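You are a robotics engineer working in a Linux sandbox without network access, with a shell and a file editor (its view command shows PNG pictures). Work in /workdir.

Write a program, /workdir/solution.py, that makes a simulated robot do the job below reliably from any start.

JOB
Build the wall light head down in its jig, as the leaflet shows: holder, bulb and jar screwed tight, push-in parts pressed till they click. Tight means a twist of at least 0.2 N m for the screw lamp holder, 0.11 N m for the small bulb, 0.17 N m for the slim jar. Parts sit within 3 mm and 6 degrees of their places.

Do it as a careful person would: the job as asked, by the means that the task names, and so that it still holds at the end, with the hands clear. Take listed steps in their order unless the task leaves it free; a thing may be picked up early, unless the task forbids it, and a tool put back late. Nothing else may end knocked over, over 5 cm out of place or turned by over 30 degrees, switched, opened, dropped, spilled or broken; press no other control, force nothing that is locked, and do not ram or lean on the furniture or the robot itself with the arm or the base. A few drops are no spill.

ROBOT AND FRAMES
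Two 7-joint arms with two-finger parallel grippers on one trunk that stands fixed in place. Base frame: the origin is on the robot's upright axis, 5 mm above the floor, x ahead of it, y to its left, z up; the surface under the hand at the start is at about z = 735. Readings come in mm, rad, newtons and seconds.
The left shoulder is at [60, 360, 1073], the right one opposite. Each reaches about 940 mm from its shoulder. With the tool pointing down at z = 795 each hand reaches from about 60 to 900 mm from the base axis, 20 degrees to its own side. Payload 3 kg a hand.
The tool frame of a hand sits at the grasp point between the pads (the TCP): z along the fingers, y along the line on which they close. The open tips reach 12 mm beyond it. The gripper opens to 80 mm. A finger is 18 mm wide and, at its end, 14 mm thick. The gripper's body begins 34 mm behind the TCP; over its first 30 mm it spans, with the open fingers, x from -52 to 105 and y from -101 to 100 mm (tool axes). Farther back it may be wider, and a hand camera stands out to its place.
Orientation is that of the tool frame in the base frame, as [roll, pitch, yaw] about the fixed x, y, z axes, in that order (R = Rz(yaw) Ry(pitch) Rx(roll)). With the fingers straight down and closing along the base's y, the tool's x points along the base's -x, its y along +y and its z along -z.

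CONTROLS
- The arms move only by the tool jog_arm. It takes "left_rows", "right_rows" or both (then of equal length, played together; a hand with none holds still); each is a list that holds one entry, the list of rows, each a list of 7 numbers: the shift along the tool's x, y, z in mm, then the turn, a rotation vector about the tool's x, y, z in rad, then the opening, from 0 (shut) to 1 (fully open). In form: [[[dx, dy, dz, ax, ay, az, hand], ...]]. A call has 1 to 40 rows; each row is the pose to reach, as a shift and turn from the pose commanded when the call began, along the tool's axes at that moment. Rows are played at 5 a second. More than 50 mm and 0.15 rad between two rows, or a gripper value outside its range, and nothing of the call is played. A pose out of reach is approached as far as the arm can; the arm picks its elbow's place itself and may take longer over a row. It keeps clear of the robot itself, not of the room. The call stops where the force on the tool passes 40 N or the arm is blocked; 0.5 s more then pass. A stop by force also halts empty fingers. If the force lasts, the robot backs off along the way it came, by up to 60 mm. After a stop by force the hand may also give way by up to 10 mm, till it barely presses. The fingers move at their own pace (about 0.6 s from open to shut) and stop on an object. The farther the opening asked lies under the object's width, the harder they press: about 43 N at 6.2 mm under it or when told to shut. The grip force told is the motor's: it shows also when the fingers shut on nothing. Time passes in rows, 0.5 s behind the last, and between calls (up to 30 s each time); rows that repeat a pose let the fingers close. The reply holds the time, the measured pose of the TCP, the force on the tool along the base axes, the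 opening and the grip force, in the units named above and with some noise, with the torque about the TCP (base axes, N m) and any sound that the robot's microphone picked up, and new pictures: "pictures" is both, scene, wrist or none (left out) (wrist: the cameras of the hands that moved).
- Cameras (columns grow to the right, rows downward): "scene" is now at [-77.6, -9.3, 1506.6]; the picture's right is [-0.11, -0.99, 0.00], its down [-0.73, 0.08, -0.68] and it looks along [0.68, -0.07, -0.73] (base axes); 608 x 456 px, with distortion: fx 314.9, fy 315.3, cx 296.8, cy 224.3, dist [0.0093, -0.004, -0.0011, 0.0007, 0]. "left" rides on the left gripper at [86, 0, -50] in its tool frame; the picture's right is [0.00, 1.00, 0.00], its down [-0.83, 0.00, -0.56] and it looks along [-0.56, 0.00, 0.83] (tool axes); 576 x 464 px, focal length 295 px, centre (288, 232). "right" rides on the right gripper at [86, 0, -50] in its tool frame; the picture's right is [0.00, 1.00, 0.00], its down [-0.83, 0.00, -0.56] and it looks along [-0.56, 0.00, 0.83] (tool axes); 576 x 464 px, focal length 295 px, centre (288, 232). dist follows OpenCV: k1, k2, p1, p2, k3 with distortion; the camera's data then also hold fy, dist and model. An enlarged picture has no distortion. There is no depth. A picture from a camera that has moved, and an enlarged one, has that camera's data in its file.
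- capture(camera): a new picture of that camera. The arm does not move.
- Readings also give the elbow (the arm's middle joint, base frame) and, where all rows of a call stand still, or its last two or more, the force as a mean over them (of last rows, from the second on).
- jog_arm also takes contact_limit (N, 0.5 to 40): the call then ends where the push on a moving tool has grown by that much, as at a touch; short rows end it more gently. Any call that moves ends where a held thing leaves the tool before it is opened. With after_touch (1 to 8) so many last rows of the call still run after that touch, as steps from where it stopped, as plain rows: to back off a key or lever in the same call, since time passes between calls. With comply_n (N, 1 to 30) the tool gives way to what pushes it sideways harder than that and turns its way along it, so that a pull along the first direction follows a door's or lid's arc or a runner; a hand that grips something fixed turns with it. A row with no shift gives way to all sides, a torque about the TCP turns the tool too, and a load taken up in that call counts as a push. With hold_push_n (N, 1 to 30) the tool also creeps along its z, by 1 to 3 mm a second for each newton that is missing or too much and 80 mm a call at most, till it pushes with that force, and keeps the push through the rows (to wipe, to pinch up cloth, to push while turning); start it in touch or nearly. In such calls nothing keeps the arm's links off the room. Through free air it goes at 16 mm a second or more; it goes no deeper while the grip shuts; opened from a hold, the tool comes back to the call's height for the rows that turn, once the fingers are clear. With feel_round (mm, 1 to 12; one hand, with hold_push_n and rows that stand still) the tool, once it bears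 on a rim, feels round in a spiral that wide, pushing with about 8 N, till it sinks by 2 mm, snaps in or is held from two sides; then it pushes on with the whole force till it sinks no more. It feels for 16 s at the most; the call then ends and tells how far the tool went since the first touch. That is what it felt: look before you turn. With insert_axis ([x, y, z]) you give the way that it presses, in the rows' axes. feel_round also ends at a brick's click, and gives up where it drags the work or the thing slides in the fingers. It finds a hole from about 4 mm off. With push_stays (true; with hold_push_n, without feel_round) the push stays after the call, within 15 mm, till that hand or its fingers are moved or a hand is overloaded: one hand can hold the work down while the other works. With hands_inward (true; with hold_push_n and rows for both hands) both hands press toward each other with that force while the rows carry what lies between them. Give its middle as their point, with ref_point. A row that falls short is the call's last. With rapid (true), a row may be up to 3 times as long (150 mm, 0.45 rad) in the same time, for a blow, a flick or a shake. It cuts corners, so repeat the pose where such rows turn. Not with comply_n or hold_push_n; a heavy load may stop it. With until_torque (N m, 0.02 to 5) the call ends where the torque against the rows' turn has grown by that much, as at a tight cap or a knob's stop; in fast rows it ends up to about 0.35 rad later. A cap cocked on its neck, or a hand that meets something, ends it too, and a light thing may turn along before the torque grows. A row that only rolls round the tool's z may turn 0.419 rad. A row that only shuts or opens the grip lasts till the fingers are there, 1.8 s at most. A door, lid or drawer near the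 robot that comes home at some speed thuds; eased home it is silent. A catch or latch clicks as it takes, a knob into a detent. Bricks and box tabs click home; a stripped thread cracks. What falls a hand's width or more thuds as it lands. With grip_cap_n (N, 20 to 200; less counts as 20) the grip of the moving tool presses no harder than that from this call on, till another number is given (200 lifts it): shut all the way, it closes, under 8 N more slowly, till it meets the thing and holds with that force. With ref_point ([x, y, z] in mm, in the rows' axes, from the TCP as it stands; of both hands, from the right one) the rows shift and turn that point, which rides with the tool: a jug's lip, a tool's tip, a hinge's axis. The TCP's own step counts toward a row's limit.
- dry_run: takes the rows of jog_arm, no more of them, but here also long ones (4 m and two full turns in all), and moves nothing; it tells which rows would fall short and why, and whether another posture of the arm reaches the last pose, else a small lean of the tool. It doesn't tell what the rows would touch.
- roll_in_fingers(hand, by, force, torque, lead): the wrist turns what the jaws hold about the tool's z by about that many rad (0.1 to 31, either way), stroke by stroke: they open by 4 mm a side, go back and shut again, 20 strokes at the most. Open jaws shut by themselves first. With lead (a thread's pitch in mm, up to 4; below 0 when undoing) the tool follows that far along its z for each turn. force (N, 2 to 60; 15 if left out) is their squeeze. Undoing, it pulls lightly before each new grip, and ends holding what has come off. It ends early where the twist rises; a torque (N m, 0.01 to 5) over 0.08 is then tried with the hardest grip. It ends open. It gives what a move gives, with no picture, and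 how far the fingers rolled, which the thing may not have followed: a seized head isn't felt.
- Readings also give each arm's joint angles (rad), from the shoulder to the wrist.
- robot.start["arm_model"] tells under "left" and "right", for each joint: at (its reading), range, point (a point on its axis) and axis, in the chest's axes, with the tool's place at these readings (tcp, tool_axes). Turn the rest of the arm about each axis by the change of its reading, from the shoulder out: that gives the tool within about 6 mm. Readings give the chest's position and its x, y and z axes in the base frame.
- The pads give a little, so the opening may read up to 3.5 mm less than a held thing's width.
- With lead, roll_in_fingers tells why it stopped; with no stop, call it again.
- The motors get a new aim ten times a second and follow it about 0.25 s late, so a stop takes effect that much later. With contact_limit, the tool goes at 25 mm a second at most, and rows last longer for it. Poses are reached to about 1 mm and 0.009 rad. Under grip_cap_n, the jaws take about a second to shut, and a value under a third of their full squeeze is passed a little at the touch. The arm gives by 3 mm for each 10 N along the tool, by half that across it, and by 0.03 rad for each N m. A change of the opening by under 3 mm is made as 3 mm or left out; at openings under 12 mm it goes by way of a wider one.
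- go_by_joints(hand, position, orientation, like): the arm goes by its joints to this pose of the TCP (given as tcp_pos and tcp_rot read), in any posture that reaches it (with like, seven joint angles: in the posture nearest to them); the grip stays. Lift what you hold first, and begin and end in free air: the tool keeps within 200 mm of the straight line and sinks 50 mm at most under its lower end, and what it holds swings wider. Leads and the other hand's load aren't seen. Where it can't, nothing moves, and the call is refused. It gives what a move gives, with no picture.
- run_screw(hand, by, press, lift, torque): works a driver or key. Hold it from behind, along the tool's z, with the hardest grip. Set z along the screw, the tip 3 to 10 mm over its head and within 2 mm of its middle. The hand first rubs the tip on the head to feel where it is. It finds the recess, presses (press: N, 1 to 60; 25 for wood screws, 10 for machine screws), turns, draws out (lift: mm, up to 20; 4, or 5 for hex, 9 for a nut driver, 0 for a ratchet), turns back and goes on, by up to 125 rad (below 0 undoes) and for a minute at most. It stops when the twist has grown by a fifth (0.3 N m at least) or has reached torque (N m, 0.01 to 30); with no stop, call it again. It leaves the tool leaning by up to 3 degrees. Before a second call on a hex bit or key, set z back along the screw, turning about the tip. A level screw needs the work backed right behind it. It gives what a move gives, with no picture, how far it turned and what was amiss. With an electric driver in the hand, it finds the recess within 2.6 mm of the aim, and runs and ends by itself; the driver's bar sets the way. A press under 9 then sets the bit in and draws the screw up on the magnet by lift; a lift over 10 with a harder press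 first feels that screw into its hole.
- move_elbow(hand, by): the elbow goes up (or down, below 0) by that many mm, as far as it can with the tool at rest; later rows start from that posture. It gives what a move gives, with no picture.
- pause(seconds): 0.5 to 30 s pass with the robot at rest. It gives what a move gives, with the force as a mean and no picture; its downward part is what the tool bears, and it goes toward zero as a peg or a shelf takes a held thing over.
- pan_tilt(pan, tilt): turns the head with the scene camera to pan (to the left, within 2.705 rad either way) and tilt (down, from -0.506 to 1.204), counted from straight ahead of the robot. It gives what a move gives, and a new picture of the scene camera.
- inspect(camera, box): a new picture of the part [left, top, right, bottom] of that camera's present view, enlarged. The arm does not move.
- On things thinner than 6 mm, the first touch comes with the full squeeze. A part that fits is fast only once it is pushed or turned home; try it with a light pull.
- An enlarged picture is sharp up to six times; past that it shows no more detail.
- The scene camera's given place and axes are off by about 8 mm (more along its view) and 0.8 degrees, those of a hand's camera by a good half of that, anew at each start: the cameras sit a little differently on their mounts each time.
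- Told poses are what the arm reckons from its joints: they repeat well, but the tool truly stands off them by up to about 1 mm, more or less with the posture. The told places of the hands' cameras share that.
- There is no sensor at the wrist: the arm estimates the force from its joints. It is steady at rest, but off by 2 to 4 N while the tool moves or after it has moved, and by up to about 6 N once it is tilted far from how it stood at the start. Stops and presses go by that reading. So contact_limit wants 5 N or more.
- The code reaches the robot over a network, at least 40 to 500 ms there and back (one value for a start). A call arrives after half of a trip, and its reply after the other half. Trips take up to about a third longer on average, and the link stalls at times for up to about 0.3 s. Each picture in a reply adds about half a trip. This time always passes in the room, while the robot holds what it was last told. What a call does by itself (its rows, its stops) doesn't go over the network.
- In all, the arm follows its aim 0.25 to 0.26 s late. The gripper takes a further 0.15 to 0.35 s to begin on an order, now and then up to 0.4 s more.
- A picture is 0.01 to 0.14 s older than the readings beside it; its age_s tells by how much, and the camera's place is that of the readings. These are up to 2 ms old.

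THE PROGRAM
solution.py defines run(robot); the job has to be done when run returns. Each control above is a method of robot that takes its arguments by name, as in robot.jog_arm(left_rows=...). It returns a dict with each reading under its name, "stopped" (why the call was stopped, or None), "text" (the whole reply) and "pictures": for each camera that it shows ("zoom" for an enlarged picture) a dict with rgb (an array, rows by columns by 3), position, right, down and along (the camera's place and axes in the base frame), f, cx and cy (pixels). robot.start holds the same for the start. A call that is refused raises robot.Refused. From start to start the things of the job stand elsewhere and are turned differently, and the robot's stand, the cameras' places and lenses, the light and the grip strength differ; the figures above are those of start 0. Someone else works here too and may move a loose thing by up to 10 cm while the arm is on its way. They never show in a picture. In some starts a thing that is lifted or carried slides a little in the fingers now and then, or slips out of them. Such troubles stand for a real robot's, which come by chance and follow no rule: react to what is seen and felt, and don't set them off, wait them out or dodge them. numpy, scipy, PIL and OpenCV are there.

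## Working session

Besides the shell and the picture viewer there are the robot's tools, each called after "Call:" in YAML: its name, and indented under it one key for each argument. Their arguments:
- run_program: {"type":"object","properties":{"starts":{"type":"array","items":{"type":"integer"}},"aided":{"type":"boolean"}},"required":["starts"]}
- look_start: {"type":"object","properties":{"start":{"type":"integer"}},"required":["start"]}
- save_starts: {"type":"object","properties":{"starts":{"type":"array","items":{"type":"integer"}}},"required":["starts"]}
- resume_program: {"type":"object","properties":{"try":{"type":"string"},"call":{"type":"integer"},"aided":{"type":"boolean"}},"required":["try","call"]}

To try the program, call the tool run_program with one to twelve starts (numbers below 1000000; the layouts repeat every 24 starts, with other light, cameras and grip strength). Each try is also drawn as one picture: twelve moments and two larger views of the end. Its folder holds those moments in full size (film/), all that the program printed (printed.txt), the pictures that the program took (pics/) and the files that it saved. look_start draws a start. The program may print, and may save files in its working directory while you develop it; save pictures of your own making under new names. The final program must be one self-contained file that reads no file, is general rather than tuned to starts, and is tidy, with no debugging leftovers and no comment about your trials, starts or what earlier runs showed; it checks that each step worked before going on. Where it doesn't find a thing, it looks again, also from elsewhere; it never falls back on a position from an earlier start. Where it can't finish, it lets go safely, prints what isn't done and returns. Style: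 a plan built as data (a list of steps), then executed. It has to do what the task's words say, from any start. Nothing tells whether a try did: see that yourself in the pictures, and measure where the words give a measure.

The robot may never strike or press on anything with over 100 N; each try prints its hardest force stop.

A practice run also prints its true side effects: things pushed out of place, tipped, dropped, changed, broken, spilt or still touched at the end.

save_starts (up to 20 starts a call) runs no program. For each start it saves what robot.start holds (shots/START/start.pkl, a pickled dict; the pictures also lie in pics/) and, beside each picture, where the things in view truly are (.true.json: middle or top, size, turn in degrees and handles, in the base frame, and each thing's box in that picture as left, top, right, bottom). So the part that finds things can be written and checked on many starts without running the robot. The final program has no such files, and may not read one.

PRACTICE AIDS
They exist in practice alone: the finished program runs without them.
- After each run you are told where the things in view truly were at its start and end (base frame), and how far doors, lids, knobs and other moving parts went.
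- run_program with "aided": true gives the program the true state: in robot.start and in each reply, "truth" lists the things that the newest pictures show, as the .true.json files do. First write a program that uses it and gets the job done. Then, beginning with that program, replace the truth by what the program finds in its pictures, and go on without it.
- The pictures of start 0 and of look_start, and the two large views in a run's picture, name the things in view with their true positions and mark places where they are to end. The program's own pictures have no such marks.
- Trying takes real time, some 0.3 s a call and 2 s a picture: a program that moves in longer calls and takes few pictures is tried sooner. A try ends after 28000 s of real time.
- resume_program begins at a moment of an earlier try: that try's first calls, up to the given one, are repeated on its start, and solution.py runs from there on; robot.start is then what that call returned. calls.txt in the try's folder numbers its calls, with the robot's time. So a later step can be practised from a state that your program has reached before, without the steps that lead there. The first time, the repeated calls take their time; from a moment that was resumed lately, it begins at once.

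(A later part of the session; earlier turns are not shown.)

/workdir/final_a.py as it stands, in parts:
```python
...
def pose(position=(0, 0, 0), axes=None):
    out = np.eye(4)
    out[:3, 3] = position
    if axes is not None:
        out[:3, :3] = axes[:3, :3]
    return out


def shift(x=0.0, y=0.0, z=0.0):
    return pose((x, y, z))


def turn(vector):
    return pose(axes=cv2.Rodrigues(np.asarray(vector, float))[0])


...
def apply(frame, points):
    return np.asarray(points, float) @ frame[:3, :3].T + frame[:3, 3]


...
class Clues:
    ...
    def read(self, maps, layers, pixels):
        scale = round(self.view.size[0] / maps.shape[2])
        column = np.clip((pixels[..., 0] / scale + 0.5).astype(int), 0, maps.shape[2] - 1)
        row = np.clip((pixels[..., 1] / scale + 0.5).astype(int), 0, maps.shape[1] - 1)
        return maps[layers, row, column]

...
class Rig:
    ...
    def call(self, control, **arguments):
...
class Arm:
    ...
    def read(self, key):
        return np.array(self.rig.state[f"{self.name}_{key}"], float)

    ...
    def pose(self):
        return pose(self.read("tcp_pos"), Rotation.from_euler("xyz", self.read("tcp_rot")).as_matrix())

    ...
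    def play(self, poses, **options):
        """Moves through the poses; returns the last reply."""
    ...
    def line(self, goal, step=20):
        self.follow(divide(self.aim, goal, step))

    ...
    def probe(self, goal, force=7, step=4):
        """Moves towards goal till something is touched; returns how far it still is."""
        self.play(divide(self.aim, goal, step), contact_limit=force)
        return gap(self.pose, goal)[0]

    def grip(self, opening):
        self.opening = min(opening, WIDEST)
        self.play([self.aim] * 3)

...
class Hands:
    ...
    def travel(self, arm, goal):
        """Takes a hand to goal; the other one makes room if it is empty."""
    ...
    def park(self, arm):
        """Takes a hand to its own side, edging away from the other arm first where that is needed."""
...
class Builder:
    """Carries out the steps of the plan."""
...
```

```bash
cd /workdir && sed -n 145,220p src/35_search.py; sed -n 1,60p dev/hook.py | cut -c1-260; cat dev/peek.py; cat solution.py | tail -50
```

```text
def nearest(clues, point, count):
    return sorted(clues, key=lambda clue: clue.view.remoteness(point))[:count]


def sunk(thing, others):
    """How deep a thing would reach into the others."""
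    points = apply(thing.place, thing.shape.points[sample(len(thing.shape.points), 400)])
    return -min([other.distance(points, 0) for other in others], default=0)


def stride(shape):
    return max(3.0, shape.radius / 11)


def candidates(clues, shape, attitudes, grounds, cell, others):
    """The poses in which a shape suits the pictures best, on square cells of ground; no two are alike."""
    step = stride(shape)
    ticks = spread(-cell / 2, cell / 2, step)
    shifts = np.array(list(itertools.product(ticks, ticks, [0])))
    around = grounds[:, None, :3, 3] + shifts * (1 + shape.radius / cell) + min(shape.high - shape.low) / 2 * Z
    shown = sum(clue.loose(shape.colour, clue.view.project(around)) for clue in clues)
    seen = sum(clue.read(clue.free, 0, clue.view.project(around)) for clue in clues)
    places = []
    for attitude in attitudes:
        yaws = [0] if shape.round and abs(attitude[2, 2]) > 0.99 else spread(0, 2 * PI, 1.6 * step / shape.radius)
        places += [turn(yaw * Z) @ resting(shape, attitude) for yaw in yaws]
    found = []
    for ground in grounds[(shown > 0.5 * seen + 0.2).sum(axis=1) > 2]:
        near = nearest(clues, ground[:3, 3], 3 if shape.radius < LARGE else 9)
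        for place in ground @ np.array(places):
            outline, outline_seen, colour, colour_seen = sum(clue.tally(shape, place, shifts, 0.7 * step)
                                                             for clue in near)
            merit = outline / (outline_seen + 0.3) * (0.3 + colour / (colour_seen + 0.3))
            found.append((merit.max(), pose(shifts[merit.argmax()]) @ place))
    best, middle = [], pose(shape.middle)
    for _, place in sorted(found, key=lambda entry: -entry[0])[:400]:
        if (len(best) < 10
                and all(np.greater(gap(place @ middle, other @ middle), (3 * step, 0.5)).any() for other in best)
                and (shape.colour != GLASS or sunk(Thing("guess", shape, shift(z=3) @ place), others) < 2.5)):
            best.append(place)
    return best


def likeliest(clues, name, guesses, others, play):
    """The merit, from 0 to 1, and the pose of the best of the guesses once they are fitted; play is their leeway."""

    def judged(place, reach):
        thing = Thing(name, shape, place)
        near = nearest(clues, thing.middle, 5 if shape.radius < LARGE else 12)
        share, = fit([clue.view for clue in near], [thing], {thing: play}, others, np.geomspace(reach, 1.3, 5), most=70)
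        common, whole = sum(clue.overlap(thing, others) for clue in near)
        return share ** 0.6 * (common / whole) ** 1.5 * ramp(sunk(thing, others), 7, 2.5), thing.place

    def best():
        return max(tried, key=lambda entry: entry[0])

    shape = SHAPES[name]
    tried = [judged(place, 1.3 * stride(shape)) for place in guesses]
    if not tried:
        return 0.0, None
    if name == "leaflet":  # the lines between its pictures look like its edges
        tried += [judged(best()[1] @ shift(y=y), 9) for y in spread(-135, 135, 13)]
    chance, centre, reach = np.random.default_rng(0), shape.centre, 3 + 0.4 * stride(shape)
    tried += [judged(place, reach) for place in twins(Thing(name, shape, best()[1]), upturned=False)]
    for pivot in (None, None, None, centre, shape.middle, None, None, None):
        place = best()[1]
        nudge = chance.normal(size=6) * np.minimum(play, leeway(1.5, 2.5 / shape.radius))
        point, vector = (centre, nudge[3:]) if pivot is None else (pivot, PI * Z)
        tried.append(judged(pose(nudge[:3]) @ turn_about(apply(place, point), vector) @ place, reach))
    return best()


# ================================================================ DEV HOOK
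import pickle as _pk, time as _tm, re as _re, traceback as _tb, os as _os
np.set_printoptions(precision=2, suppress=True, linewidth=200)
_D = dict(depth=0, calls=0, t=0, n=0, f=None, step=-1, truth=[], builder=None)
def _s(a):
    if isinstance(a, np.ndarray) and a.shape == (4, 4): return '<' + ' '.join(f'{v:.1f}' for v in a[:3, 3]) + '|' + ' '.join(f'{v:.1f}' for v in [*(swing(Z * np.sign(a[2, 2] + 1e-9), a[:3, 2])[:2] / DEG), heading(a) / DEG]) + '>'
    if isinstance(a, np.ndarray): return str(a.round(1)) if a.size < 8 else '.'
    if isinstance(a, (Arm, Thing)): return a.name
    if isinstance(a, Step): return a.part
    if isinstance(a, Grasp): return f'G(w{a.width} t{np.arctan2(a.tool[2, 0], -a.tool[2, 2]) / DEG:.0f} z{a.tool[2, 3]:.0f})'
    if isinstance(a, (float, np.floating)): return f'{a:.2f}'
    if isinstance(a, (tuple, list)): return '(' + ' '.join(map(_s, a)) + ')' if len(a) < 6 else f'[{len(a)}]'
    if isinstance(a, (View, Clues)): return 'v'
    return str(a)[:300]
def note(*a):
    if _D['f'] is None: _D['f'] = open('log.txt', 'a')
    print(f"{_D['calls']:4d} " + ' ' * _D['depth'] + ' '.join(map(_s, a)), file=_D['f'], flush=True)
def _trace(cls, *names, quiet=False):
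    for name in names:
        def make(f, name):
            def g(self, *a, **k):
                if not quiet: note(name, *a)
                _D['depth'] += 1
                try: r = f(self, *a, **k)
                except Trouble as t:
                    if not getattr(t, 'told', 0): note('TROUBLE', name, t); t.told = 1
                    raise
                finally: _D['depth'] -= 1
                if quiet: note(name, *(a if quiet == 2 else ()), '->', r)
                return r
            return g
        if hasattr(cls, name): setattr(cls, name, make(getattr(cls, name), name))
_trace(Builder, *[n for n, f in vars(Builder).items() if callable(f) and n not in 'home aim planner measure measure_held loose balls __init__ offset height attempt roll is_within persist recover tidy_up is_safe'.split()])
_of = Builder.offset
def _off(self, step, part):
    r = _of(self, step, part); f = __import__('sys')._getframe(1)
    if f.f_code.co_name == 'lower': note('probed', r)
    if f.f_back.f_code.co_name == 'is_home': note('verify', 0.0, r)
    return r
Builder.offset = _off
_ln = Arm.line
def _l(self, goal, step=20):
    _ln(self, goal, step)
    if step == 10: note('  res', (self.pose - goal)[:3, 3], rotvec(self.pose @ inv(goal)) * 1000)
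Arm.line = _l
_trace(Arm, 'nothing'); _trace(Planner, 'pick', 'hand_over', 'finishing', 'put_down', 'shove', quiet=True); _trace(Hands, 'watch', quiet=True); _trace(Arm, 'probe', quiet=True)
_wm = Arm.would_meet
def _w(self, poses):
    r = _wm(self, poses); _D['calls'] += 1
    if r: note('WOULD MEET', self.name, poses[-1])
    return r
Arm.would_meet = _w
_lk = likeliest
def likeliest(clues, shape, *a):
    r = _lk(clues, shape, *a); note('find', shape, *r); return r
_call = Rig.call
_STD = None
def _c(self, control, **k):
def run(robot):
    import numpy as np
    from PIL import Image
    print(robot.start["text"].replace("\n", " ; ")[:1500])
    ims = [robot.inspect(camera="scene", box=[160, 40, 470, 272])["pictures"]["zoom"]["rgb"]]
    ims += [robot.capture(camera=c)["pictures"][c]["rgb"] for c in ("left", "right")]
    h = min(i.shape[0] for i in ims)
    Image.fromarray(np.hstack([np.uint8(i)[:h] for i in ims])).save("peek.png")
import numpy as np
from PIL import Image
def run(robot):
    ims = []
    def show(r, tag, pic=False):
        print(tag, r['left_tcp_pos'], r['left_ft_force'], r['left_ft_torque'], r['left_grip_width'], r['left_finger_force'], str(r['stopped'])[:90])
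        if pic: ims.append(np.uint8(robot.capture(camera='left')["pictures"]['left']["rgb"])); Image.fromarray(np.hstack(ims)).save("peek.png")
        return r
    z0 = robot.start['left_tcp_pos'][2]
    w = robot.start['left_grip_width'] / 80
    def up(tag):
        r = show(robot.jog_arm(left_rows=[[[0, 0, -4 * k, 0, 0, 0, w] for k in range(1, 4)]], contact_limit=6), tag)
        r = show(robot.jog_arm(left_rows=[[[0, 0, 0, 0, 0, 0, w]] * 2]), ' rest', True)
        show(robot.jog_arm(left_rows=[[[0, 0, (r['left_tcp_pos'][2] - z0) * k / 3, 0, 0, 0, w] for k in (1, 2, 3)]]), ' back')
    up('up')
    show(robot.jog_arm(left_rows=[[[0, 0, 0, 0, 0, 0.08 * k, w] for k in range(1, 7)]]), 'twist')
    up('up2')
    show(robot.jog_arm(left_rows=[[[0, 0, 0, 0, 0, 0, 0]] * 3]), 'shut')
    show(robot.jog_arm(left_rows=[[[0, 0, 0, 0, 0, 0, w]] * 3]), 'open')
    up('up3')
```

```bash
cd /workdir && cat src/80_grasp.py
```

```text
# ---------------------------------------------------------------- choosing grasps

# tool is the pose of the TCP in the part's frame; spare is the most that each finger may stand off before closing.
Grasp = namedtuple("Grasp", "tool width cost spare", defaults=[0, 7])
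ALL_ROUND = np.arange(24) * PI / 12
CLOSING_Y, CLOSING_X = (0, PI), (PI / 2, -PI / 2)
TILTS = np.array([0, 8, -8, 16, -16, 24, -24, 32]) * DEG


def from_top(width, tip, spins=ALL_ROUND, tilts=TILTS, at=(0, 0), cost=0.0):
    """Grasps along a part's axis, with the fingertips at the height tip."""
    return [Grasp(shift(*at, tip + 6 * np.cos(tilt) + 9 * abs(np.sin(tilt))) @ turn(spin * Z) @ turn(tilt * Y) @ DOWN
                  @ shift(z=-6), width, cost + 3 * abs(tilt)) for spin in spins for tilt in tilts]


def from_side(width, height, depth, spins=ALL_ROUND, cost=0.0, rolls=(0, PI), tilts=(0, 0.25, -0.25, 0.55)):
    """Grasps across a part's axis, which lies depth beyond the TCP; unrolled, the camera is at the part's lower end."""
    return [Grasp(shift(z=height) @ turn(spin * Z) @ turn(-PI / 2 * Y) @ DOWN @ turn(roll * Z) @ turn(tilt * Y)
                  @ shift(z=-depth), width, cost + 2 * abs(tilt))
            for spin, roll, tilt in itertools.product(spins, rolls, tilts)]


def by_ends(length, depth, spins=ALL_ROUND):
    return from_side(length, length / 2, depth, spins, 0.5, CLOSING_X)


def by_wall(width, tip, radius, bearings=ALL_ROUND[::2], cost=0.0, spare=7):
    """Grasps from the top with one finger inside a ring."""
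    return [grasp._replace(tool=turn(bearing * Z) @ grasp.tool, spare=spare)
            for bearing in bearings for grasp in from_top(width, tip, CLOSING_X, TILTS[:5], (radius, 0), cost)]


def flipped(grasps):
    """The same grasps from below, for a part that has fallen on its head."""
    return [grasp._replace(tool=UPSIDE_DOWN @ grasp.tool, cost=grasp.cost + 2) for grasp in grasps]


GRASPS = {
    "hood": from_top(9.8, 124) + from_top(9.8, 137, cost=1) + from_side(9.8, 120, 5, rolls=[PI], tilts=(0, -0.25)),
    "disc": from_top(26, 8) + flipped([grasp._replace(tool=turn(spin * Z) @ grasp.tool) for spin in ALL_ROUND[::2]
                                       for grasp in from_top(76, -9, CLOSING_Y, [0], (27, 0))]),
    "spacer": from_top(20, 35) + from_side(20, 10, 5) + from_side(20, 34, 5),
    "lid": (from_top(51.8, 2.5) + from_top(51.8, 8, cost=1) + by_wall(4.7, 6, 23.5, cost=2)
            + flipped(from_top(51.8, -10)) + from_side(51.8, 5, 5)),
    "holder": (from_top(27, 19) + from_side(27, 6, 4) + from_side(27, 2, 8, cost=0.5) + from_side(27, 18, 6)
               + from_side(27, 33, 8) + by_ends(37, 6) + flipped(from_top(27, -15))),
    "sleeve": by_wall(7, 12, 14.5, spare=4.5) + by_ends(22, 24.5),
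    "pipe": (by_wall(3, 97, 43.4, [0]) + by_wall(3, 95, 43.4, ALL_ROUND[3::3], cost=1.5)
             + flipped(by_wall(3, -15, 43.4, [2, -2]))
             + [grasp._replace(tool=shift(69) @ grasp.tool)
                for grasp in from_side(40, 20, 30, CLOSING_X, 0, CLOSING_X, (0, 0.25, -0.25))]),
    "connector": (from_top(20, 22, CLOSING_Y) + from_top(20, 26.5, CLOSING_Y, cost=0.3)
                  + [grasp for height, cost in ((6, 0), (0, 0.5), (16, 0), (28, 0.5)) for higher in (0, 1)
                     for grasp in from_side(20, height, 7 + 3.5 * higher, CLOSING_Y, cost + higher)
                     + from_side(14, height, 5 + 5.5 * higher, CLOSING_X, cost + higher)]
                  + by_ends(34, 7, CLOSING_X + CLOSING_Y) + flipped(from_top(14, -14, CLOSING_X))),
    "cover": (from_top(70, 18, CLOSING_Y) + from_top(18.8, 29.5, at=(0, -14), cost=1)
              + flipped(from_top(44, -18, CLOSING_X) + from_top(70, -18, CLOSING_Y))
              + from_side(70, 12, 6, CLOSING_Y) + from_side(44, 12, 18, CLOSING_X)),
    "grommet": (from_top(18, 12) + from_side(11, -2, 6) + from_side(11, -2, 9, cost=0.5)
                + from_side(18, 15, 7) + from_side(18, 22, 9, cost=0.5) + by_ends(26, 8) + flipped(from_top(11, -7))),
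    "plate": (from_top(3, 82, CLOSING_X, at=(10.5, 10)) + from_top(3, 82, CLOSING_X, at=(10.5, -35), cost=1)
              + [grasp._replace(tool=shift(y=19) @ grasp.tool)
                 for grasp in from_side(5, 65.5, 8, CLOSING_Y, 0, CLOSING_X) if grasp.tool[0, 2] > 0]),
    "pin": (from_top(14, 20) + from_side(6, 3, 7) + from_side(6, 3, 9.5, cost=0.5) + from_side(6, -1.5, 8, cost=1)
            + from_side(14, 21, 8) + from_side(14, 30, 9, cost=0.5) + by_ends(28, 8) + flipped(from_top(6, -11))),
    "bulb": (from_top(31.2, 34) + from_side(13.4, 10, 4) + from_side(13.4, 7, 8, cost=0.5)
             + from_side(31.2, 42, 5)),
    "jar": (from_top(52, 73) + flipped(from_top(44, -14))
            + [grasp for height, depth, cost in ((48, 4, 0), (32, 6, 0.5), (80, 6, 0.5))
               for grasp in from_side(52, height, depth, cost=cost, tilts=(0, 0.25, -0.25))]),
    "collar": from_top(60, 12.5) + flipped(by_wall(21.3, -14, 36.4)),
}
# Where the fingertips press on a part, and how far apart they are.
PRESSES = {
    "hood": from_top(0, 150),
    "disc": from_top(14, 20),
    "spacer": from_top(13, 44),
    "lid": from_top(36, 15),
    "sleeve": from_top(30, 22),
    "pipe": from_top(76, 110),
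    "plate": from_top(0, 100, at=(10.5, 0)),
    "connector": from_top(0, 34, CLOSING_Y + CLOSING_X),
    "cover": from_top(0, 28.1, at=(0, 12)),
    "grommet": from_top(0, 26),
    "pin": from_top(0, 28),
    "collar": [grasp for grasp in from_side(65, 18.8, 12, tilts=(0.25, -0.25, 0.42, -0.42)) if grasp.tool[2, 2] < 0],
}
SKEWS = [turn_about(6 * Z, (lean, 0, yaw)) for lean, yaw in
         ((0, 0.22), (0, -0.22), (0, 0.45), (0, -0.45), (0.22, 0), (-0.22, 0))]
READY = 40.0  # how far short of a grasp the hand stops for a last look
SHOVE = 60.0  # how far a part is pushed to get at it
TOPPLING = ("hood", "plate", "grommet", "pin", "bulb")

Way = namedtuple("Way", "cost arm tool detail")
NO_WAY = Way(np.inf, None, None, None)


def cheapest(ways):
    return min(ways, key=lambda way: way.cost, default=NO_WAY)


def spins_of(part):
    return ALL_ROUND if part.shape.round else np.arange(0, 6.2, SYMMETRY.get(part.name, 2 * PI))


def effort(arm, tools, way=None):
    """What it costs an arm to reach each tool pose, and the pose beside it that way gives."""
    postures, cost = arm.chain.solve(tools)
    if way:
        cost = np.maximum(cost, arm.chain.track([way(tool) for tool in tools], postures, 10)[1])
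    for shunned in arm.shunned:
        apart = np.linalg.norm(np.subtract(tools, shunned) / (0.5, 0.5, 0.5, 100), axis=(1, 2))
        cost += 2 * np.maximum(1 - apart / 1.5, 0)
    return postures, cost


class Planner:
    """Finds the ways to bring one part to its home: directly, or from hand to hand."""

    def __init__(self, hands, part, home, step, obstacles):
        self.hands, self.rig, self.bench = hands, hands.rig, hands.bench
        self.part, self.home, self.step, self.obstacles = part, home, step, obstacles
        self.known = {}

    def remembered(self, method, arm, grasp):
        likeness = grasp.tool[2] if self.part.shape.round else grasp.tool.ravel()
        key = (method, arm, grasp.width, *np.round(likeness, 2))
            self.known[key] = method(arm, grasp).cost

    def delivery(self, arm, grasp):
        """The tool's pose with the part at home, and how far above that the hand has to let go."""
        if grasp.tool[2, 2] > -0.7:
            return NO_WAY
        tools = [self.home @ turn(spin * Z) @ grasp.tool for spin in spins_of(self.part)]
        costs = effort(arm, tools, lambda tool: shift(z=self.step.via[0][2] + 40) @ tool)[1]
        costs += 4 * (self.step.torque > 0 and grasp.tool[2, 2] > -0.995)
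        best = NO_WAY
        for k in costs.argsort():
            early = 0.0
            while early <= self.step.fall and costs[k] + 0.2 * early < best.cost:
                hand = hand_at(shift(z=early) @ tools[k], grasp.width + 4)
                room = room_between(hand, self.bench.stack, 4)
                if room > -0.3:
                    cost = (costs[k] + 0.2 * early + 0.2 * (4 - room) + 4 * max(0.9 - room, 0)
                            + 0.4 * (6 - room_between(hand[2:], self.bench.stack, 6)))
                    best = cheapest([best, Way(cost, arm, tools[k], early)])
                if room > 0.9:
                    break
                early += max(0.5, 1 - room)
        return best

    def partners(self, giver, grasp):
        """The grasps with which the other hand can take the part over and deliver it, the best first."""

        def shut_and_open(hold, spare):
            return hand_at(hold.tool, hold.width - 1)[:2] + hand_at(hold.tool, hold.width + spare)

        giving, ways = shut_and_open(grasp, 8), []
        for other in GRASPS[self.part.name]:
            cost = other.cost + self.remembered(self.delivery, giver.other, other)
            ways.append(Way(cost + 1.5 - abs(other.tool[:3, 1] @ grasp.tool[:3, 1]), giver.other, None, other))
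        for way in sorted(ways, key=lambda way: way.cost):
            if np.isfinite(way.cost):
                taking = shut_and_open(way.detail, 12)
                if room_between(giving, taking, 2) > 1.5 and room_between(giving[-1:], taking[-1:], 5) >= 5:
                    yield way

    def partner(self, giver, grasp):
        return next(self.partners(giver, grasp), NO_WAY)

    def hand_over(self, giver, grasp):
        """Where the giving hand holds the part out, and the grasp of the taking one."""
        jig, best = self.bench.jig.place[:3, 3], NO_WAY
        for partner in itertools.islice(self.partners(giver, grasp), 3):
            link = inv(grasp.tool) @ partner.detail.tool
            apex = turn(swing(unit(Z + link[:3, 2] - 0.01 * X), -Z))
            apex = turn((giver.side * PI / 2 - np.arctan2(-apex[1, 2], -apex[0, 2])) * Z) @ apex
            tools = np.array([pose((x, y, jig[2] + z), turn(yaw * Z) @ turn(lean * Y) @ apex)
                              for x, y, z, yaw, lean in itertools.product(
                                  jig[0] + np.array([-90, -30, 30]), (-240, -120, 0, 120, 240), (110, 180, 260, 340),
                                  (-0.5, 0, 0.5), (0, 0.5, -0.5, 1.3, -1.3))])
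            giving, costs = effort(giver, tools)
            taking, more = effort(giver.other, tools @ link, lambda tool: tool @ shift(z=-60))
            nearness = np.maximum(1 - np.linalg.norm(tools[:, :2, 3] - jig[:2], axis=1) / 170, 0)
            costs = partner.cost + (costs + more) / 2 + (tools[:, 2, 3] - jig[2]) / 200 + 6 * nearness
            for k in costs.argsort():
                if costs[k] < best.cost:
                    bodies = [hand_at(tool, 50) + arm.links(tool, joints) for arm, tool, joints in
                              ((giver, tools[k], giving[k]), (giver.other, tools[k] @ link, taking[k]))]
                    if (room_between(bodies[0] + bodies[1], self.obstacles, 25) >= 25
                            and all(room_between(one, other[3:], 50) >= 50 for one, other in (bodies, bodies[::-1]))):
                        best = Way(costs[k], giver, tools[k], partner.detail)
        return best

    def onward(self, arm, grasp):
        """What it costs to go on from a grasp: to deliver, to hand over, or to put the part down and take it anew."""
        if "best" not in self.known:
            self.known["best"] = min(self.remembered(self.delivery, *pair)
                                     for pair in itertools.product(self.rig.arms, GRASPS[self.part.name]))
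        direct = self.remembered(self.delivery, arm, grasp)
        if np.isfinite(direct):
            return direct
        return min(3 + self.remembered(self.partner, arm, grasp), self.known["best"] + 9 + self.part.shape.radius / 10)

    def free_spots(self, arm, spots):
        """Those of the spots that an arm reaches and where there is room for the part, the handiest first."""
        ring = np.array([outward(bearing, 0) for bearing in ALL_ROUND])
        area = np.vstack([ring * r + 6 * Z for r in spread(0, max(self.part.shape.radius, 36), 6)])
        spots = [spot for spot in spots if min(thing.distance(area + spot, 3) for thing in self.obstacles) >= 3
                 and effort(arm, [pose(spot + 100 * Z, DOWN)])[1][0] < 3]
        return sorted(spots, key=lambda spot: max(norm(spot - each.chain.points[0]) for each in self.rig.arms)
                      - 3 * min(thing.distance(spot[None] + 70 * Z, 70) for thing in self.obstacles))

    def put_down(self, arm, grasp):
        """The tool's pose for laying the part on a free spot, from which it can be taken better."""
        shape = self.part.shape
        rests = [(0, min((resting(shape, attitude @ turn(spin * Z)) for spin in spins_of(self.part)),
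                         key=lambda rest: rest[2] @ grasp.tool[:, 2])) for attitude in ATTITUDES[self.part.name]
                 if attitude is not UPRIGHT or self.part.name not in TOPPLING]
        if self.part.name not in CRADLED.values():
            rests.append((100, resting(shape, DOWN @ pose(axes=inv(grasp.tool)))))
        on_boards, on_table = (self.free_spots(arm, spots) for spots in self.bench.spots())
        ways = []
        for spot, (cost, rest), yaw in itertools.product(on_boards[:12:3] + on_table[:9:3], rests, ALL_ROUND[::4]):
            place = pose(spot) @ turn(yaw * Z) @ rest
            tool = place @ grasp.tool
            if tool[2, 2] < -0.8 and room_between(hand_at(shift(z=4) @ tool, grasp.width + 10), self.obstacles, 3) > 2:
                cost = (cost or min(self.pick(place).cost, 100)) + 1.5 * (spot[2] < self.bench.height + 1)
                ways.append(Way(cost + effort(arm, [tool])[1][0], arm, tool, None))
        return cheapest(ways)

    def finishing(self, grasps):
        """The easiest of the grasps on the part where it stands in the stack."""
        tools = [self.part.place @ grasp.tool for grasp in grasps]
        ways = [Way(cost + grasp.cost, arm, tool, grasp) for arm in self.rig.arms
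                for grasp, tool, cost in zip(grasps, tools, effort(arm, tools, lambda tool: shift(z=50) @ tool)[1])]
        best = NO_WAY
        for way in sorted(ways, key=lambda way: way.cost):
            if way.cost < best.cost:
                lowest = shift(z=min(self.home[2, 3] - self.part.place[2, 3], 0)) @ way.tool
                room = room_between(hand_at(lowest, way.detail.width + 4 * (self.step.torque > 0)), self.obstacles, 4)
                best = cheapest([best, way._replace(cost=way.cost + 0.3 * (4 - room) ** 2)])
        return best

    def room_for(self, tool, opening, needed):
        """The least room on the hand's way down to a grasp; the fingertips may come nearer to the ground."""
        room = 4.0
        for back, up in ((4, 0), (0, 0), (15, 0), (READY, 0), (READY, 30), (READY, 70), (READY, 120), (READY, 170)):
            if room > needed:
                hand = hand_at(shift(z=up) @ tool @ shift(z=-back), opening)
                room = min(room, room_between(hand, self.obstacles, 4) + 2 * (back == 0))
        return room

    def spares_forearm(self, way):
        (joints,), _ = way.arm.chain.solve(way.tool)
        return room_between(way.arm.links(way.tool, joints), self.obstacles, 5) > 0

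    def pick(self, place, skews=(UPRIGHT,)):
        """The best way to take the part from a place; a hand that comes askew turns the part as it closes."""
        options = [(grasp, skew) for grasp in GRASPS[self.part.name] for skew in skews
                   if (place @ grasp.tool @ skew)[2, 2] < -0.75]
        tools = [place @ grasp.tool @ skew for grasp, skew in options]
        ways = []
        for arm in self.rig.arms if options else ():
            crowding = max(0, 400 - abs(place[1, 3] - self.hands.parking(arm.other)[1, 3])) ** 3 / 2e6
            _, costs = effort(arm, tools, lambda at: at @ shift(z=-READY))
            for (grasp, skew), tool, cost in zip(options, tools, costs):
                if np.isfinite(cost):
                    cost += crowding + grasp.cost + 4 * (1 + tool[2, 2]) + 12 * (3 - np.trace(skew[:3, :3]))
                    ways.append(Way(cost + self.onward(arm, grasp), arm, tool, (grasp, skew)))
        best = NO_WAY
        for way in sorted(ways, key=lambda way: way.cost):
            grasp, skew = way.detail
            for spare in sorted({2.5, 4.5, grasp.spare}) if way.cost < best.cost and self.spares_forearm(way) else ():
                opening = min((grasp.width + 18 * norm(skew[1, ::2])) / skew[1, 1] + 2 * spare, WIDEST)
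                needed = max(4 - np.sqrt((best.cost - way.cost) / 0.5), -1)
                room = self.room_for(way.tool, opening, needed)
                if room <= needed:
                    break
                cost = way.cost + 0.5 * (4 - room) ** 2 + 0.2 * (7 - spare)
                best = cheapest([best, Way(cost, way.arm, way.tool, (grasp, opening, skew))])
        return best

    def best_pick(self):
        way = self.pick(self.part.place)
        if way.cost > self.known.get("best", 0) + 9:
            way = cheapest([way, self.pick(self.part.place, SKEWS)])
        return way

    def shove(self):
        """Where shut fingers come down beside a part that cannot be grasped, and the shift that pushes it free."""
        part, ways = self.part, []
        points = apply(part.place, part.shape.points) - part.middle
        for out in (outward(bearing, 0) for bearing in ALL_ROUND[::2]):
            track = [part.at(pose(far * out + 5 * Z) @ part.place) for far in np.linspace(15, SHOVE, 4)]
            if room_between(track, self.obstacles, 1) > 0:
                behind = part.middle + ((points @ out).min() - 22) * out
                tools = np.array([pose(behind + height * Z) @ turn(spin * Z) @ turn(tilt * Y) @ DOWN
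                                  for height in (points[:, 2].min() + 18, max(points[:, 2].max() + 2, 18))
                                  for spin in ALL_ROUND[::2] for tilt in (0, 0.35, -0.35)])
                afterwards = min(self.pick(pose(SHOVE * out) @ part.place).cost, 100 + 5 * out[0])
                for arm in self.rig.arms:
                    costs = np.maximum(effort(arm, tools)[1], effort(arm, pose(SHOVE * out) @ tools)[1])
                    ways += [Way(cost + afterwards, arm, tool, (SHOVE + 8) * out) for cost, tool in zip(costs, tools)]
        for way in sorted(ways, key=lambda way: way.cost):
            if (np.isfinite(way.cost) and self.spares_forearm(way)
                    and all(self.room_for(pose(share * way.detail) @ way.tool, 0, 3) > 3 for share in (0, 0.5, 1))):
                return way
        return NO_WAY
```

```bash
cd /workdir && cat > solution.py <<'EOF'
import numpy as np
from PIL import Image
def run(robot):
    ims = []
    def show(r, tag, pic=False):
        print(tag, r['left_tcp_pos'], r['left_ft_force'], r['left_ft_torque'], r['left_grip_width'], r['left_finger_force'], str(r['stopped'])[:50])
        if pic: ims.append(np.uint8(robot.capture(camera='left')["pictures"]['left']["rgb"])); Image.fromarray(np.hstack(ims)).save("peek.png")
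        return r
    z0 = robot.start['left_tcp_pos'][2]
    w = robot.start['left_grip_width'] / 80
    show(robot.start, 'start', True)
    def up(tag):
        r = show(robot.jog_arm(left_rows=[[[0, 0, -4 * k, 0, 0, 0, w] for k in range(1, 5)]], contact_limit=6), tag)
        free = not r['stopped']
        show(robot.jog_arm(left_rows=[[[0, 0, (r['left_tcp_pos'][2] - z0) * k / 3, 0, 0, 0, w] for k in (1, 2, 3)]]), ' back')
        return free
    w = 1
    show(robot.jog_arm(left_rows=[[[0, 0, 0, 0, 0, 0, w]] * 3]), 'wide', True)
    if up('up'): return
    for d in ((0, 0, 1), (1, 0, 0), (-1, 0, 0), (0, 1, 0)):
        d = np.array(d) * 2.0
        show(robot.jog_arm(left_rows=[[[*(d * k), 0, 0, 0, w] for k in (1, 2, 3, 3)]]), f'move {d}', d[1] > 0)
        show(robot.jog_arm(left_rows=[[[*(-d * k), 0, 0, 0, w] for k in (1, 2, 3, 3)]]), ' back')
        if up('up'): return
EOF
```

```text
(no output)
```

Call:
resume_program:
  try: "031_start120"
  call: 1110

```text
start 120: the program ran to its end; ended at 1763 s after 22 calls; force stops 0; side effects: wl jar is still touched; picture: runs/037_start120/film.png
truly, at the start (base frame, mm): lamp jig middle [643.0, 19.0, 798.0], turned 43.0 degrees; cone hood middle [739.0, 346.0, 833.0], turned -89.0 degrees; centring disc middle [839.0, 170.0, 765.0], turned -51.0 degrees; centring disc middle [648.0, 199.0, 768.0], turned -89.0 degrees; spacer tube middle [580.0, 285.0, 780.0], turned -149.0 degrees; drilled lid middle [611.0, 372.0, 765.0], turned -89.0 degrees; sealing sleeve middle [536.0, 353.0, 769.0], turned -69.0 degrees; bracket pipe middle [831.0, -289.0, 813.0], turned 39.0 degrees; wall plate middle [653.0, -406.0, 808.0], turned -89.0 degrees; screw lamp holder middle [533.0,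 405.0, 772.0], turned -160.0 degrees; small bulb middle [510.0, 221.0, 773.0], turned 107.0 degrees; slim jar middle [845.0, -430.0, 780.0], turned 56.0 degrees; trim collar middle [644.0, -230.0, 770.0], turned -89.0 degrees; lever connector middle [547.0, -210.0, 775.0], turned -89.0 degrees; lever connector middle [522.0, -429.0, 765.0], turned 153.0 degrees; bracket cover middle [656.0, -336.0, 778.0], turned -89.0 degrees
truly, at the end (base frame, mm): lamp jig middle [643.0, 19.0, 798.0], turned 43.0 degrees; cone hood middle [636.0, 8.0, 845.0], turned -139.0 degrees; centring disc middle [636.0, 5.0, 896.0], turned -102.0 degrees; drilled lid middle [636.0, 5.0, 913.0], turned -126.0 degrees; bracket pipe middle [652.0, 23.0, 878.0], turned 44.0 degrees; wall plate middle [695.0, 65.0, 874.0], turned 44.0 degrees; slim jar middle [635.0, 3.0, 956.0], turned -8.0 degrees; trim collar middle [647.0, -229.0, 770.0], turned -89.0 degrees; bracket cover middle [685.0, 55.0, 878.0], turned 45.0 degrees; cable bush middle [694.0, 44.0, 901.0], turned 58.0 degrees; locking peg middle [679.0, 75.0, 893.0], turned 21.0 degrees; lamp stack board middle [658.0, 282.0, 774.0], turned -89.0 degrees; lamp body board middle [674.0, -306.0, 763.0], turned -89.0 degrees; wall light leaflet middle [1017.0, -4.0, 882.0], turned -88.0 degrees
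start [637.1, 14.6, 991.3] [1.8, 2.7, -1.1] [-0.17, 0.13, 0.07] 66.3 0.1 the twist at the wrist rose to the torque asked fo
wide [637.0, 15.1, 991.9] [2.2, 3.7, -0.3] [-0.2, 0.18, 0.1] 79.4 0.0 None
up [637.4, 15.3, 992.2] [2.8, 3.5, -1.7] [-0.1, 0.15, 0.17] 79.4 0.1 stopped in row 3 (left hand): the force on the too
 back [637.0, 14.8, 992.0] [2.5, 3.5, -2.3] [-0.1, 0.11, 0.19] 79.7 0.1 None
move [0. 0. 2.] [637.8, 14.1, 991.5] [1.3, 4.5, 8.3] [-0.48, 0.1, 0.12] 79.4 0.0 None
 back [636.8, 14.4, 992.1] [2.0, 3.1, -1.0] [-0.05, 0.02, 0.13] 79.7 0.0 None
up [637.1, 14.8, 992.2] [2.3, 4.2, -3.8] [-0.1, 0.06, 0.21] 79.7 0.0 stopped in row 3 (left hand): the force on the too
 back [637.2, 13.7, 992.1] [1.5, 4.8, -1.8] [-0.26, 0.12, 0.25] 79.4 0.0 None
move [2. 0. 0.] [642.4, 13.5, 992.3] [-0.1, 4.4, 0.1] [-0.4, 0.39, 0.14] 79.7 0.0 None
 back [637.1, 13.8, 992.1] [3.4, 2.2, 0.2] [-0.01, 0.33, 0.15] 79.7 0.1 None
up [636.8, 14.3, 992.2] [2.1, 1.7, -2.9] [0.08, 0.18, 0.02] 79.4 0.0 stopped in row 3 (left hand): the force on the too
 back [636.7, 14.1, 992.1] [2.0, 1.7, -2.5] [0.05, 0.19, 0.02] 79.7 0.1 None
move [-2.  0.  0.] [632.1, 14.8, 991.8] [4.1, 2.4, -0.3] [0.02, -0.02, 0.09] 79.4 0.0 None
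 back [636.8, 13.7, 992.1] [-0.2, 2.9, -0.8] [-0.19, -0.16, -0.01] 79.4 0.1 None
up [636.9, 13.9, 992.5] [2.3, 3.1, -2.7] [-0.11, -0.05, 0.03] 79.4 0.1 stopped in row 3 (left hand): the force on the too
 back [636.7, 13.6, 992.1] [2.4, 3.1, -0.6] [-0.18, -0.01, 0.02] 79.7 0.0 None
move [0. 2. 0.] [636.8, 8.9, 992.1] [2.8, 5.2, 1.0] [-0.21, 0.06, 0.16] 79.4 0.0 None
 back [637.0, 14.4, 991.8] [2.9, 2.8, 0.4] [-0.22, -0.04, 0.17] 79.7 0.1 None
up [636.5, 14.9, 991.8] [3.9, 2.9, -2.1] [-0.18, 0.15, 0.14] 79.7 0.1 stopped in row 3 (left hand): the force on the too
 back [636.9, 14.1, 991.8] [3.5, 4.1, -1.5] [-0.24, 0.21, 0.1] 79.4 0.0 None
```

View /workdir/runs/037_start120/peek.png

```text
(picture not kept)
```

```bash
cd /workdir && cat > solution.py <<'EOF'
import numpy as np
from PIL import Image
def run(robot):
    ims = []
    def show(r, tag, pic=False):
        print(tag, r['left_tcp_pos'], r['left_ft_force'], r['left_grip_width'], str(r['stopped'])[:20], [w for w in ('crack', 'thud', 'snap', 'click') if w in r['text']])
        if pic: ims.append(np.uint8(robot.capture(camera='left')["pictures"]['left']["rgb"])); Image.fromarray(np.hstack(ims)).save("peek.png")
        return r
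    z0 = robot.start['left_tcp_pos'][2]
    w = 1
    show(robot.jog_arm(left_rows=[[[0, 0, 0, 0, 0, 0, w]] * 3]), 'wide')
    for f in (14, 22, 30, 38):
        r = show(robot.jog_arm(left_rows=[[[0, 0, 2 * k, 0, 0, 0, w] for k in range(1, 11)]], contact_limit=f), f'down {f}', True)
        r = show(robot.jog_arm(left_rows=[[[0, 0, -4 * k, 0, 0, 0, w] for k in range(1, 9)]], contact_limit=6), ' up')
        if not r['stopped']: show(r, 'free', True); return
EOF
```

```text
(no output)
```

Call:
resume_program:
  try: "031_start120"
  call: 1110

```text
start 120: the program ran to its end; ended at 1756 s after 13 calls; force stops 0; side effects: wl jar is still touched; picture: runs/038_start120/film.png
truly, at the start (base frame, mm): lamp jig middle [643.0, 19.0, 798.0], turned 43.0 degrees; cone hood middle [739.0, 346.0, 833.0], turned -89.0 degrees; centring disc middle [839.0, 170.0, 765.0], turned -51.0 degrees; centring disc middle [648.0, 199.0, 768.0], turned -89.0 degrees; spacer tube middle [580.0, 285.0, 780.0], turned -149.0 degrees; drilled lid middle [611.0, 372.0, 765.0], turned -89.0 degrees; sealing sleeve middle [536.0, 353.0, 769.0], turned -69.0 degrees; bracket pipe middle [831.0, -289.0, 813.0], turned 39.0 degrees; wall plate middle [653.0, -406.0, 808.0], turned -89.0 degrees; screw lamp holder middle [533.0, 405.0, 772.0], turned -160.0 degrees; small bulb middle [510.0, 221.0, 773.0], turned 107.0 degrees; slim jar middle [845.0, -430.0, 780.0], turned 56.0 degrees; trim collar middle [644.0, -230.0, 770.0], turned -89.0 degrees; lever connector middle [547.0, -210.0, 775.0], turned -89.0 degrees; lever connector middle [522.0, -429.0, 765.0], turned 153.0 degrees; bracket cover middle [656.0, -336.0, 778.0], turned -89.0 degrees
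truly, at the end (base frame, mm): lamp jig middle [643.0, 19.0, 798.0], turned 43.0 degrees; cone hood middle [637.0, 8.0, 845.0], turned -139.0 degrees; centring disc middle [637.0, 5.0, 896.0], turned -102.0 degrees; drilled lid middle [637.0, 4.0, 913.0], turned -126.0 degrees; bracket pipe middle [653.0, 23.0, 878.0], turned 45.0 degrees; wall plate middle [696.0, 65.0, 874.0], turned 45.0 degrees; slim jar middle [637.0, 2.0, 957.0], turned -7.0 degrees; trim collar middle [647.0, -229.0, 770.0], turned -89.0 degrees; bracket cover middle [685.0, 55.0, 879.0], turned 45.0 degrees; cable bush middle [695.0, 44.0, 901.0], turned 59.0 degrees; locking peg middle [680.0, 75.0, 893.0], turned 21.0 degrees; lamp stack board middle [658.0, 282.0, 774.0], turned -89.0 degrees; lamp body board middle [674.0, -306.0, 763.0], turned -89.0 degrees; wall light leaflet middle [1017.0, -4.0, 882.0], turned -88.0 degrees
wide [637.1, 15.0, 991.7] [1.8, 3.7, -0.5] 79.4 None []
down 14 [637.9, 15.8, 991.4] [1.5, 3.4, -0.4] 79.7 stopped in row 6 (le []
 up [636.9, 14.9, 992.3] [4.1, 2.1, -2.3] 79.7 stopped in row 3 (le []
down 22 [637.9, 14.3, 991.7] [1.8, 3.4, 1.1] 79.7 stopped in row 9 (le []
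 up [637.0, 14.3, 992.0] [3.7, 3.2, -2.4] 79.7 stopped in row 3 (le []
down 30 [638.3, 13.0, 990.4] [2.4, 3.4, -1.1] 79.4 stopped in row 10 (l []
 up [638.6, 13.3, 990.9] [1.5, 3.2, -2.1] 79.4 stopped in row 3 (le []
down 38 [640.7, 11.1, 989.0] [-2.1, 6.4, 27.9] 79.7 None []
 up [639.2, 12.6, 990.7] [1.6, 2.4, -1.5] 79.7 stopped in row 7 (le []
```

```bash
cd /workdir && cat src/*.py > solution.py && cat >> solution.py <<'EOF'
def run(robot):
    b = Builder(robot); arm = b.rig.left
    t = [t for t in robot.start['truth'] if 'jig' in str(t)][0]; print(t)
    c = np.array([643.0, 19.0, 798.0]); R = turn(43 * DEG * Z)
    jig = pose(c, R) @ shift(-10, 0, -49)
    b.hands.park(arm.other)
    goal = pose(apply(jig, (66.8, 39.8, 90)), turn(PI * Z) @ DOWN)
    arm.opening = 30
    b.hands.travel(arm, shift(z=50) @ goal); arm.probe(goal)
    for cap in (200, 20, 200):
        for tq in (0.2, 0.3, 0.45):
            arm.opening = 0; r = arm.play([arm.aim] * 8, grip_cap_n=cap); f = r['left_finger_force'], r['left_grip_width']
            r = b.rig.call('roll_in_fingers', hand='left', by=1.0, force=20, torque=tq, lead=0.1)
            print(cap, tq, f, r.get('fingers rolled'), str(r['stopped'])[:160])
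    r = arm.play([arm.aim] * 8, grip_cap_n=20)
    r = b.rig.call('roll_in_fingers', hand='left', by=1.0, force=20, torque=tq, lead=0.1)
    r = arm.play([arm.aim] * 8); print('after', r['left_finger_force'])
    arm.grip(30); arm.line(shift(z=50) @ arm.aim)
EOF
grep -h "rose to" runs/035_start120/texts.txt | cut -c1-900 | tail -1
```

```text
1101 roll_in_fingers {'hand': 'left', 'by': 30, 'force': 20, 'torque': 0.22950000000000004, 'lead': 3} t: 1622.5 ; left_tcp_pos: [636.0, 11.9, 991.6] ; left_tcp_rot: [3.133, -0.007, 1.211] ; left_ft_force: [2.4, -0.6, -0.3] ; left_mean force: [2.49, -0.5, -0.27] ; left_ft_torque: [-0.15, 0.23, 0.06] ; left_grip_width: 66.7 ; left_finger_force: 0.0 ; left_joint angles: [0.36, 0.457, 0.218, 1.656, -0.12, 1.035, -1.314] ; left_elbow: [252.0, 269.0, 1320.9] ; right_tcp_pos: [503.0, -508.7, 1066.5] ; right_tcp_rot: [3.14, -0.194, -3.138] ; right_ft_force: [0.0, 1.7, -1.2] ; right_mean force: [-0.07, 1.73, -1.18] ; right_ft_torque: [-0.02, 0.07, 0.02] ; right_grip_width: 80.0 ; right_finger_force: 0.0 ; right_joint angles: [-0.033, -0.131, -0.26, 2.196, -0.093, 1.26, -0.255] ; right_elbow: [96.9, -381.9, 1397.1] ; chest position: [0.2, 0.1, 1072.9] ; chest axes: [[1.0, 0.0, 0.0], [0.0, 1.0, 0.
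```

Call:
run_program:
  starts: [120]
  aided: true

```text
start 120: the program ran to its end; ended at 164 s after 32 calls; force stops 0; side effects: none; picture: runs/039_start120/film.png
truly, at the start (base frame, mm): lamp jig middle [643.0, 19.0, 798.0], turned 43.0 degrees; cone hood middle [739.0, 346.0, 833.0], turned -89.0 degrees; centring disc middle [839.0, 170.0, 765.0], turned -51.0 degrees; centring disc middle [648.0, 199.0, 768.0], turned -89.0 degrees; spacer tube middle [580.0, 285.0, 780.0], turned -149.0 degrees; drilled lid middle [611.0, 372.0, 765.0], turned -89.0 degrees; sealing sleeve middle [536.0, 353.0, 769.0], turned -69.0 degrees; bracket pipe middle [831.0, -289.0, 813.0], turned 39.0 degrees; wall plate middle [653.0, -406.0, 808.0], turned -89.0 degrees; screw lamp holder middle [533.0, 405.0, 772.0], turned -160.0 degrees; small bulb middle [510.0, 221.0, 773.0], turned 107.0 degrees; slim jar middle [845.0, -430.0, 780.0], turned 56.0 degrees; trim collar middle [644.0, -230.0, 770.0], turned -89.0 degrees; lever connector middle [547.0, -210.0, 775.0], turned -89.0 degrees; lever connector middle [522.0, -429.0, 765.0], turned 153.0 degrees; bracket cover middle [656.0, -336.0, 778.0], turned -89.0 degrees
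truly, at the end (base frame, mm): lamp jig middle [643.0, 23.0, 798.0], turned 43.0 degrees; cone hood middle [739.0, 346.0, 833.0], turned -89.0 degrees; centring disc middle [839.0, 170.0, 765.0], turned -51.0 degrees; centring disc middle [648.0, 199.0, 768.0], turned -89.0 degrees; spacer tube middle [580.0, 285.0, 780.0], turned -149.0 degrees; drilled lid middle [611.0, 372.0, 765.0], turned -89.0 degrees; sealing sleeve middle [536.0, 353.0, 769.0], turned -69.0 degrees; bracket pipe middle [831.0, -289.0, 813.0], turned 39.0 degrees; wall plate middle [653.0, -406.0, 808.0], turned -89.0 degrees; screw lamp holder middle [533.0, 405.0, 772.0], turned -160.0 degrees; small bulb middle [510.0, 221.0, 773.0], turned 107.0 degrees; slim jar middle [845.0, -430.0, 780.0], turned 56.0 degrees; trim collar middle [644.0, -230.0, 770.0], turned -89.0 degrees; lever connector middle [547.0, -210.0, 775.0], turned -89.0 degrees; lever connector middle [522.0, -429.0, 765.0], turned 153.0 degrees; bracket cover middle [656.0, -336.0, 778.0], turned -89.0 degrees
{'name': 'lamp jig', 'centre': [643.0, 19.0, 798.0], 'size': [180.0, 140.0, 98.0], 'yaw': 43.0, 'tilt': 0, 'foot_top_z': [749.0, 847.0]}
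200 0.2 (33.0, 8.1) 0.995 None
200 0.3 (32.9, 7.8) 0.995 None
200 0.45 (32.9, 7.8) 0.995 None
20 0.2 (26.5, 7.8) 0.995 None
20 0.3 (26.6, 7.8) 0.995 None
20 0.45 (26.5, 7.8) 0.995 None
200 0.2 (32.1, 7.8) 0.995 None
200 0.3 (32.5, 7.8) 0.995 None
200 0.45 (33.0, 7.8) 0.995 None
after 20.4
```

```bash
cd /workdir && cat tx rd lg | head -30; for r in runs/035_*; do echo $r; python3 - $r <<'EOF'
import re,sys
r=sys.argv[1]; log=open(r+'/log.txt').read()
m=re.search(r'(\d+) ===== step 15',log); e=re.search(r'(\d+) ===== step 16',log)
if m and e:
    out=[]
    for l in open(r+'/texts.txt'):
        k=int(l.split()[0])
        if int(m[1])<k<int(e[1]):
            for h in('left','right'):
                w=re.search(h+r'_grip_width: ([\d.]+) ; '+h+r'_finger_force: ([\d.]+)',l)
                if w and float(w[2])>10:
                    o=(h[0],w[1])
                    if not out or out[-1][0]!=o: out.append((o,k,w[2]))
    print(' '.join(f'{o[0]}{o[1]}/{f[:2]}' for o,k,f in out[:24]))
    print(re.findall(r'take (\w+ jar G\S+ \S+ \S+)',log))
EOF
done
```

```text
#!/bin/bash
# tx run call... : the telling part of replies
r=$1; shift; for n in "$@"; do grep -E "^$n " /workdir/runs/$r/texts.txt | sed -E 's/ ; left_tcp_pos.*head pan, tilt: \[[^]]*\]//' | cut -c1-900; done
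#!/usr/bin/env python3
# rd run hand call... : pose, force, joints of calls
import sys,re
run,hand=sys.argv[1:3]; want=[]
for a in sys.argv[3:]:
    lo,_,hi=a.partition('-'); want+=range(int(lo),int(hi or lo)+1)
for l in open(f'/workdir/runs/{run}/texts.txt'):
    n=int(l.split()[0])
    if n in want:
        g=lambda k:(re.search(hand+'_'+k+r': (\[[^]]*\]|[\d.]+)',l) or [0,''])[1].replace(',','')
        print(n,re.search(r' t: ([\d.]+)',l)[1],g('tcp_pos'),g('tcp_rot'),'F',g('ft_force'),'w',g('grip_width'),g('joint angles') if '-j' in sys.argv[0] else '')
#!/bin/bash
# lg run [from-step-regex] : compact log
awk -v s="===== step ${2:-0} " 'index($0,s){p=1} p' /workdir/runs/$1/log.txt | grep -vE "${3:- find |ELBOW|# move_elbow|so far.: .[0-9]+, the hardest at [0-9]+ N.. F| res |probe ->|contact_limit.: 7. +F|watch -> True|^ *[0-9]+ +(locate|study|carry_out|pick_up|take|line_up|let_go|is_home|advance) }" | sed -E 's/^ +//; s/  +/ /g' | cut -c1-${4:-200}
runs/035_start120
r51.5/33 l52.1/32 r51.5/33 l52.1/33
['right jar G(w52 t-76 z49)', 'left jar G(w52 t-0 z85)']
runs/035_start126
runs/035_start127
r50.2/36 r49.8/36 l51.7/35 r50.2/36 l51.7/36 l51.3/35 r50.9/35
['right jar G(w52 t-90 z48)', 'left jar G(w52 t-0 z85)', 'right jar G(w52 t-0 z85)']
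runs/035_start128
r50.0/37 l51.5/37 r50.0/36 l51.5/37
['right jar G(w52 t-90 z48)', 'left jar G(w52 t-0 z85)']
runs/035_start129
r50.0/28 l51.8/28 r50.0/29 l51.8/29
['right jar G(w52 t-90 z48)', 'left jar G(w52 t-0 z85)', 'left jar G(w52 t-0 z85)']
runs/035_start150
r51.0/36 l51.9/37 r51.0/36 l51.9/37
['right jar G(w52 t-90 z48)', 'left jar G(w52 t-0 z85)']
runs/035_start174
r51.1/26 l51.9/27 r51.1/26 l51.9/26
['right jar G(w52 t-90 z48)', 'left jar G(w52 t-0 z85)']
```

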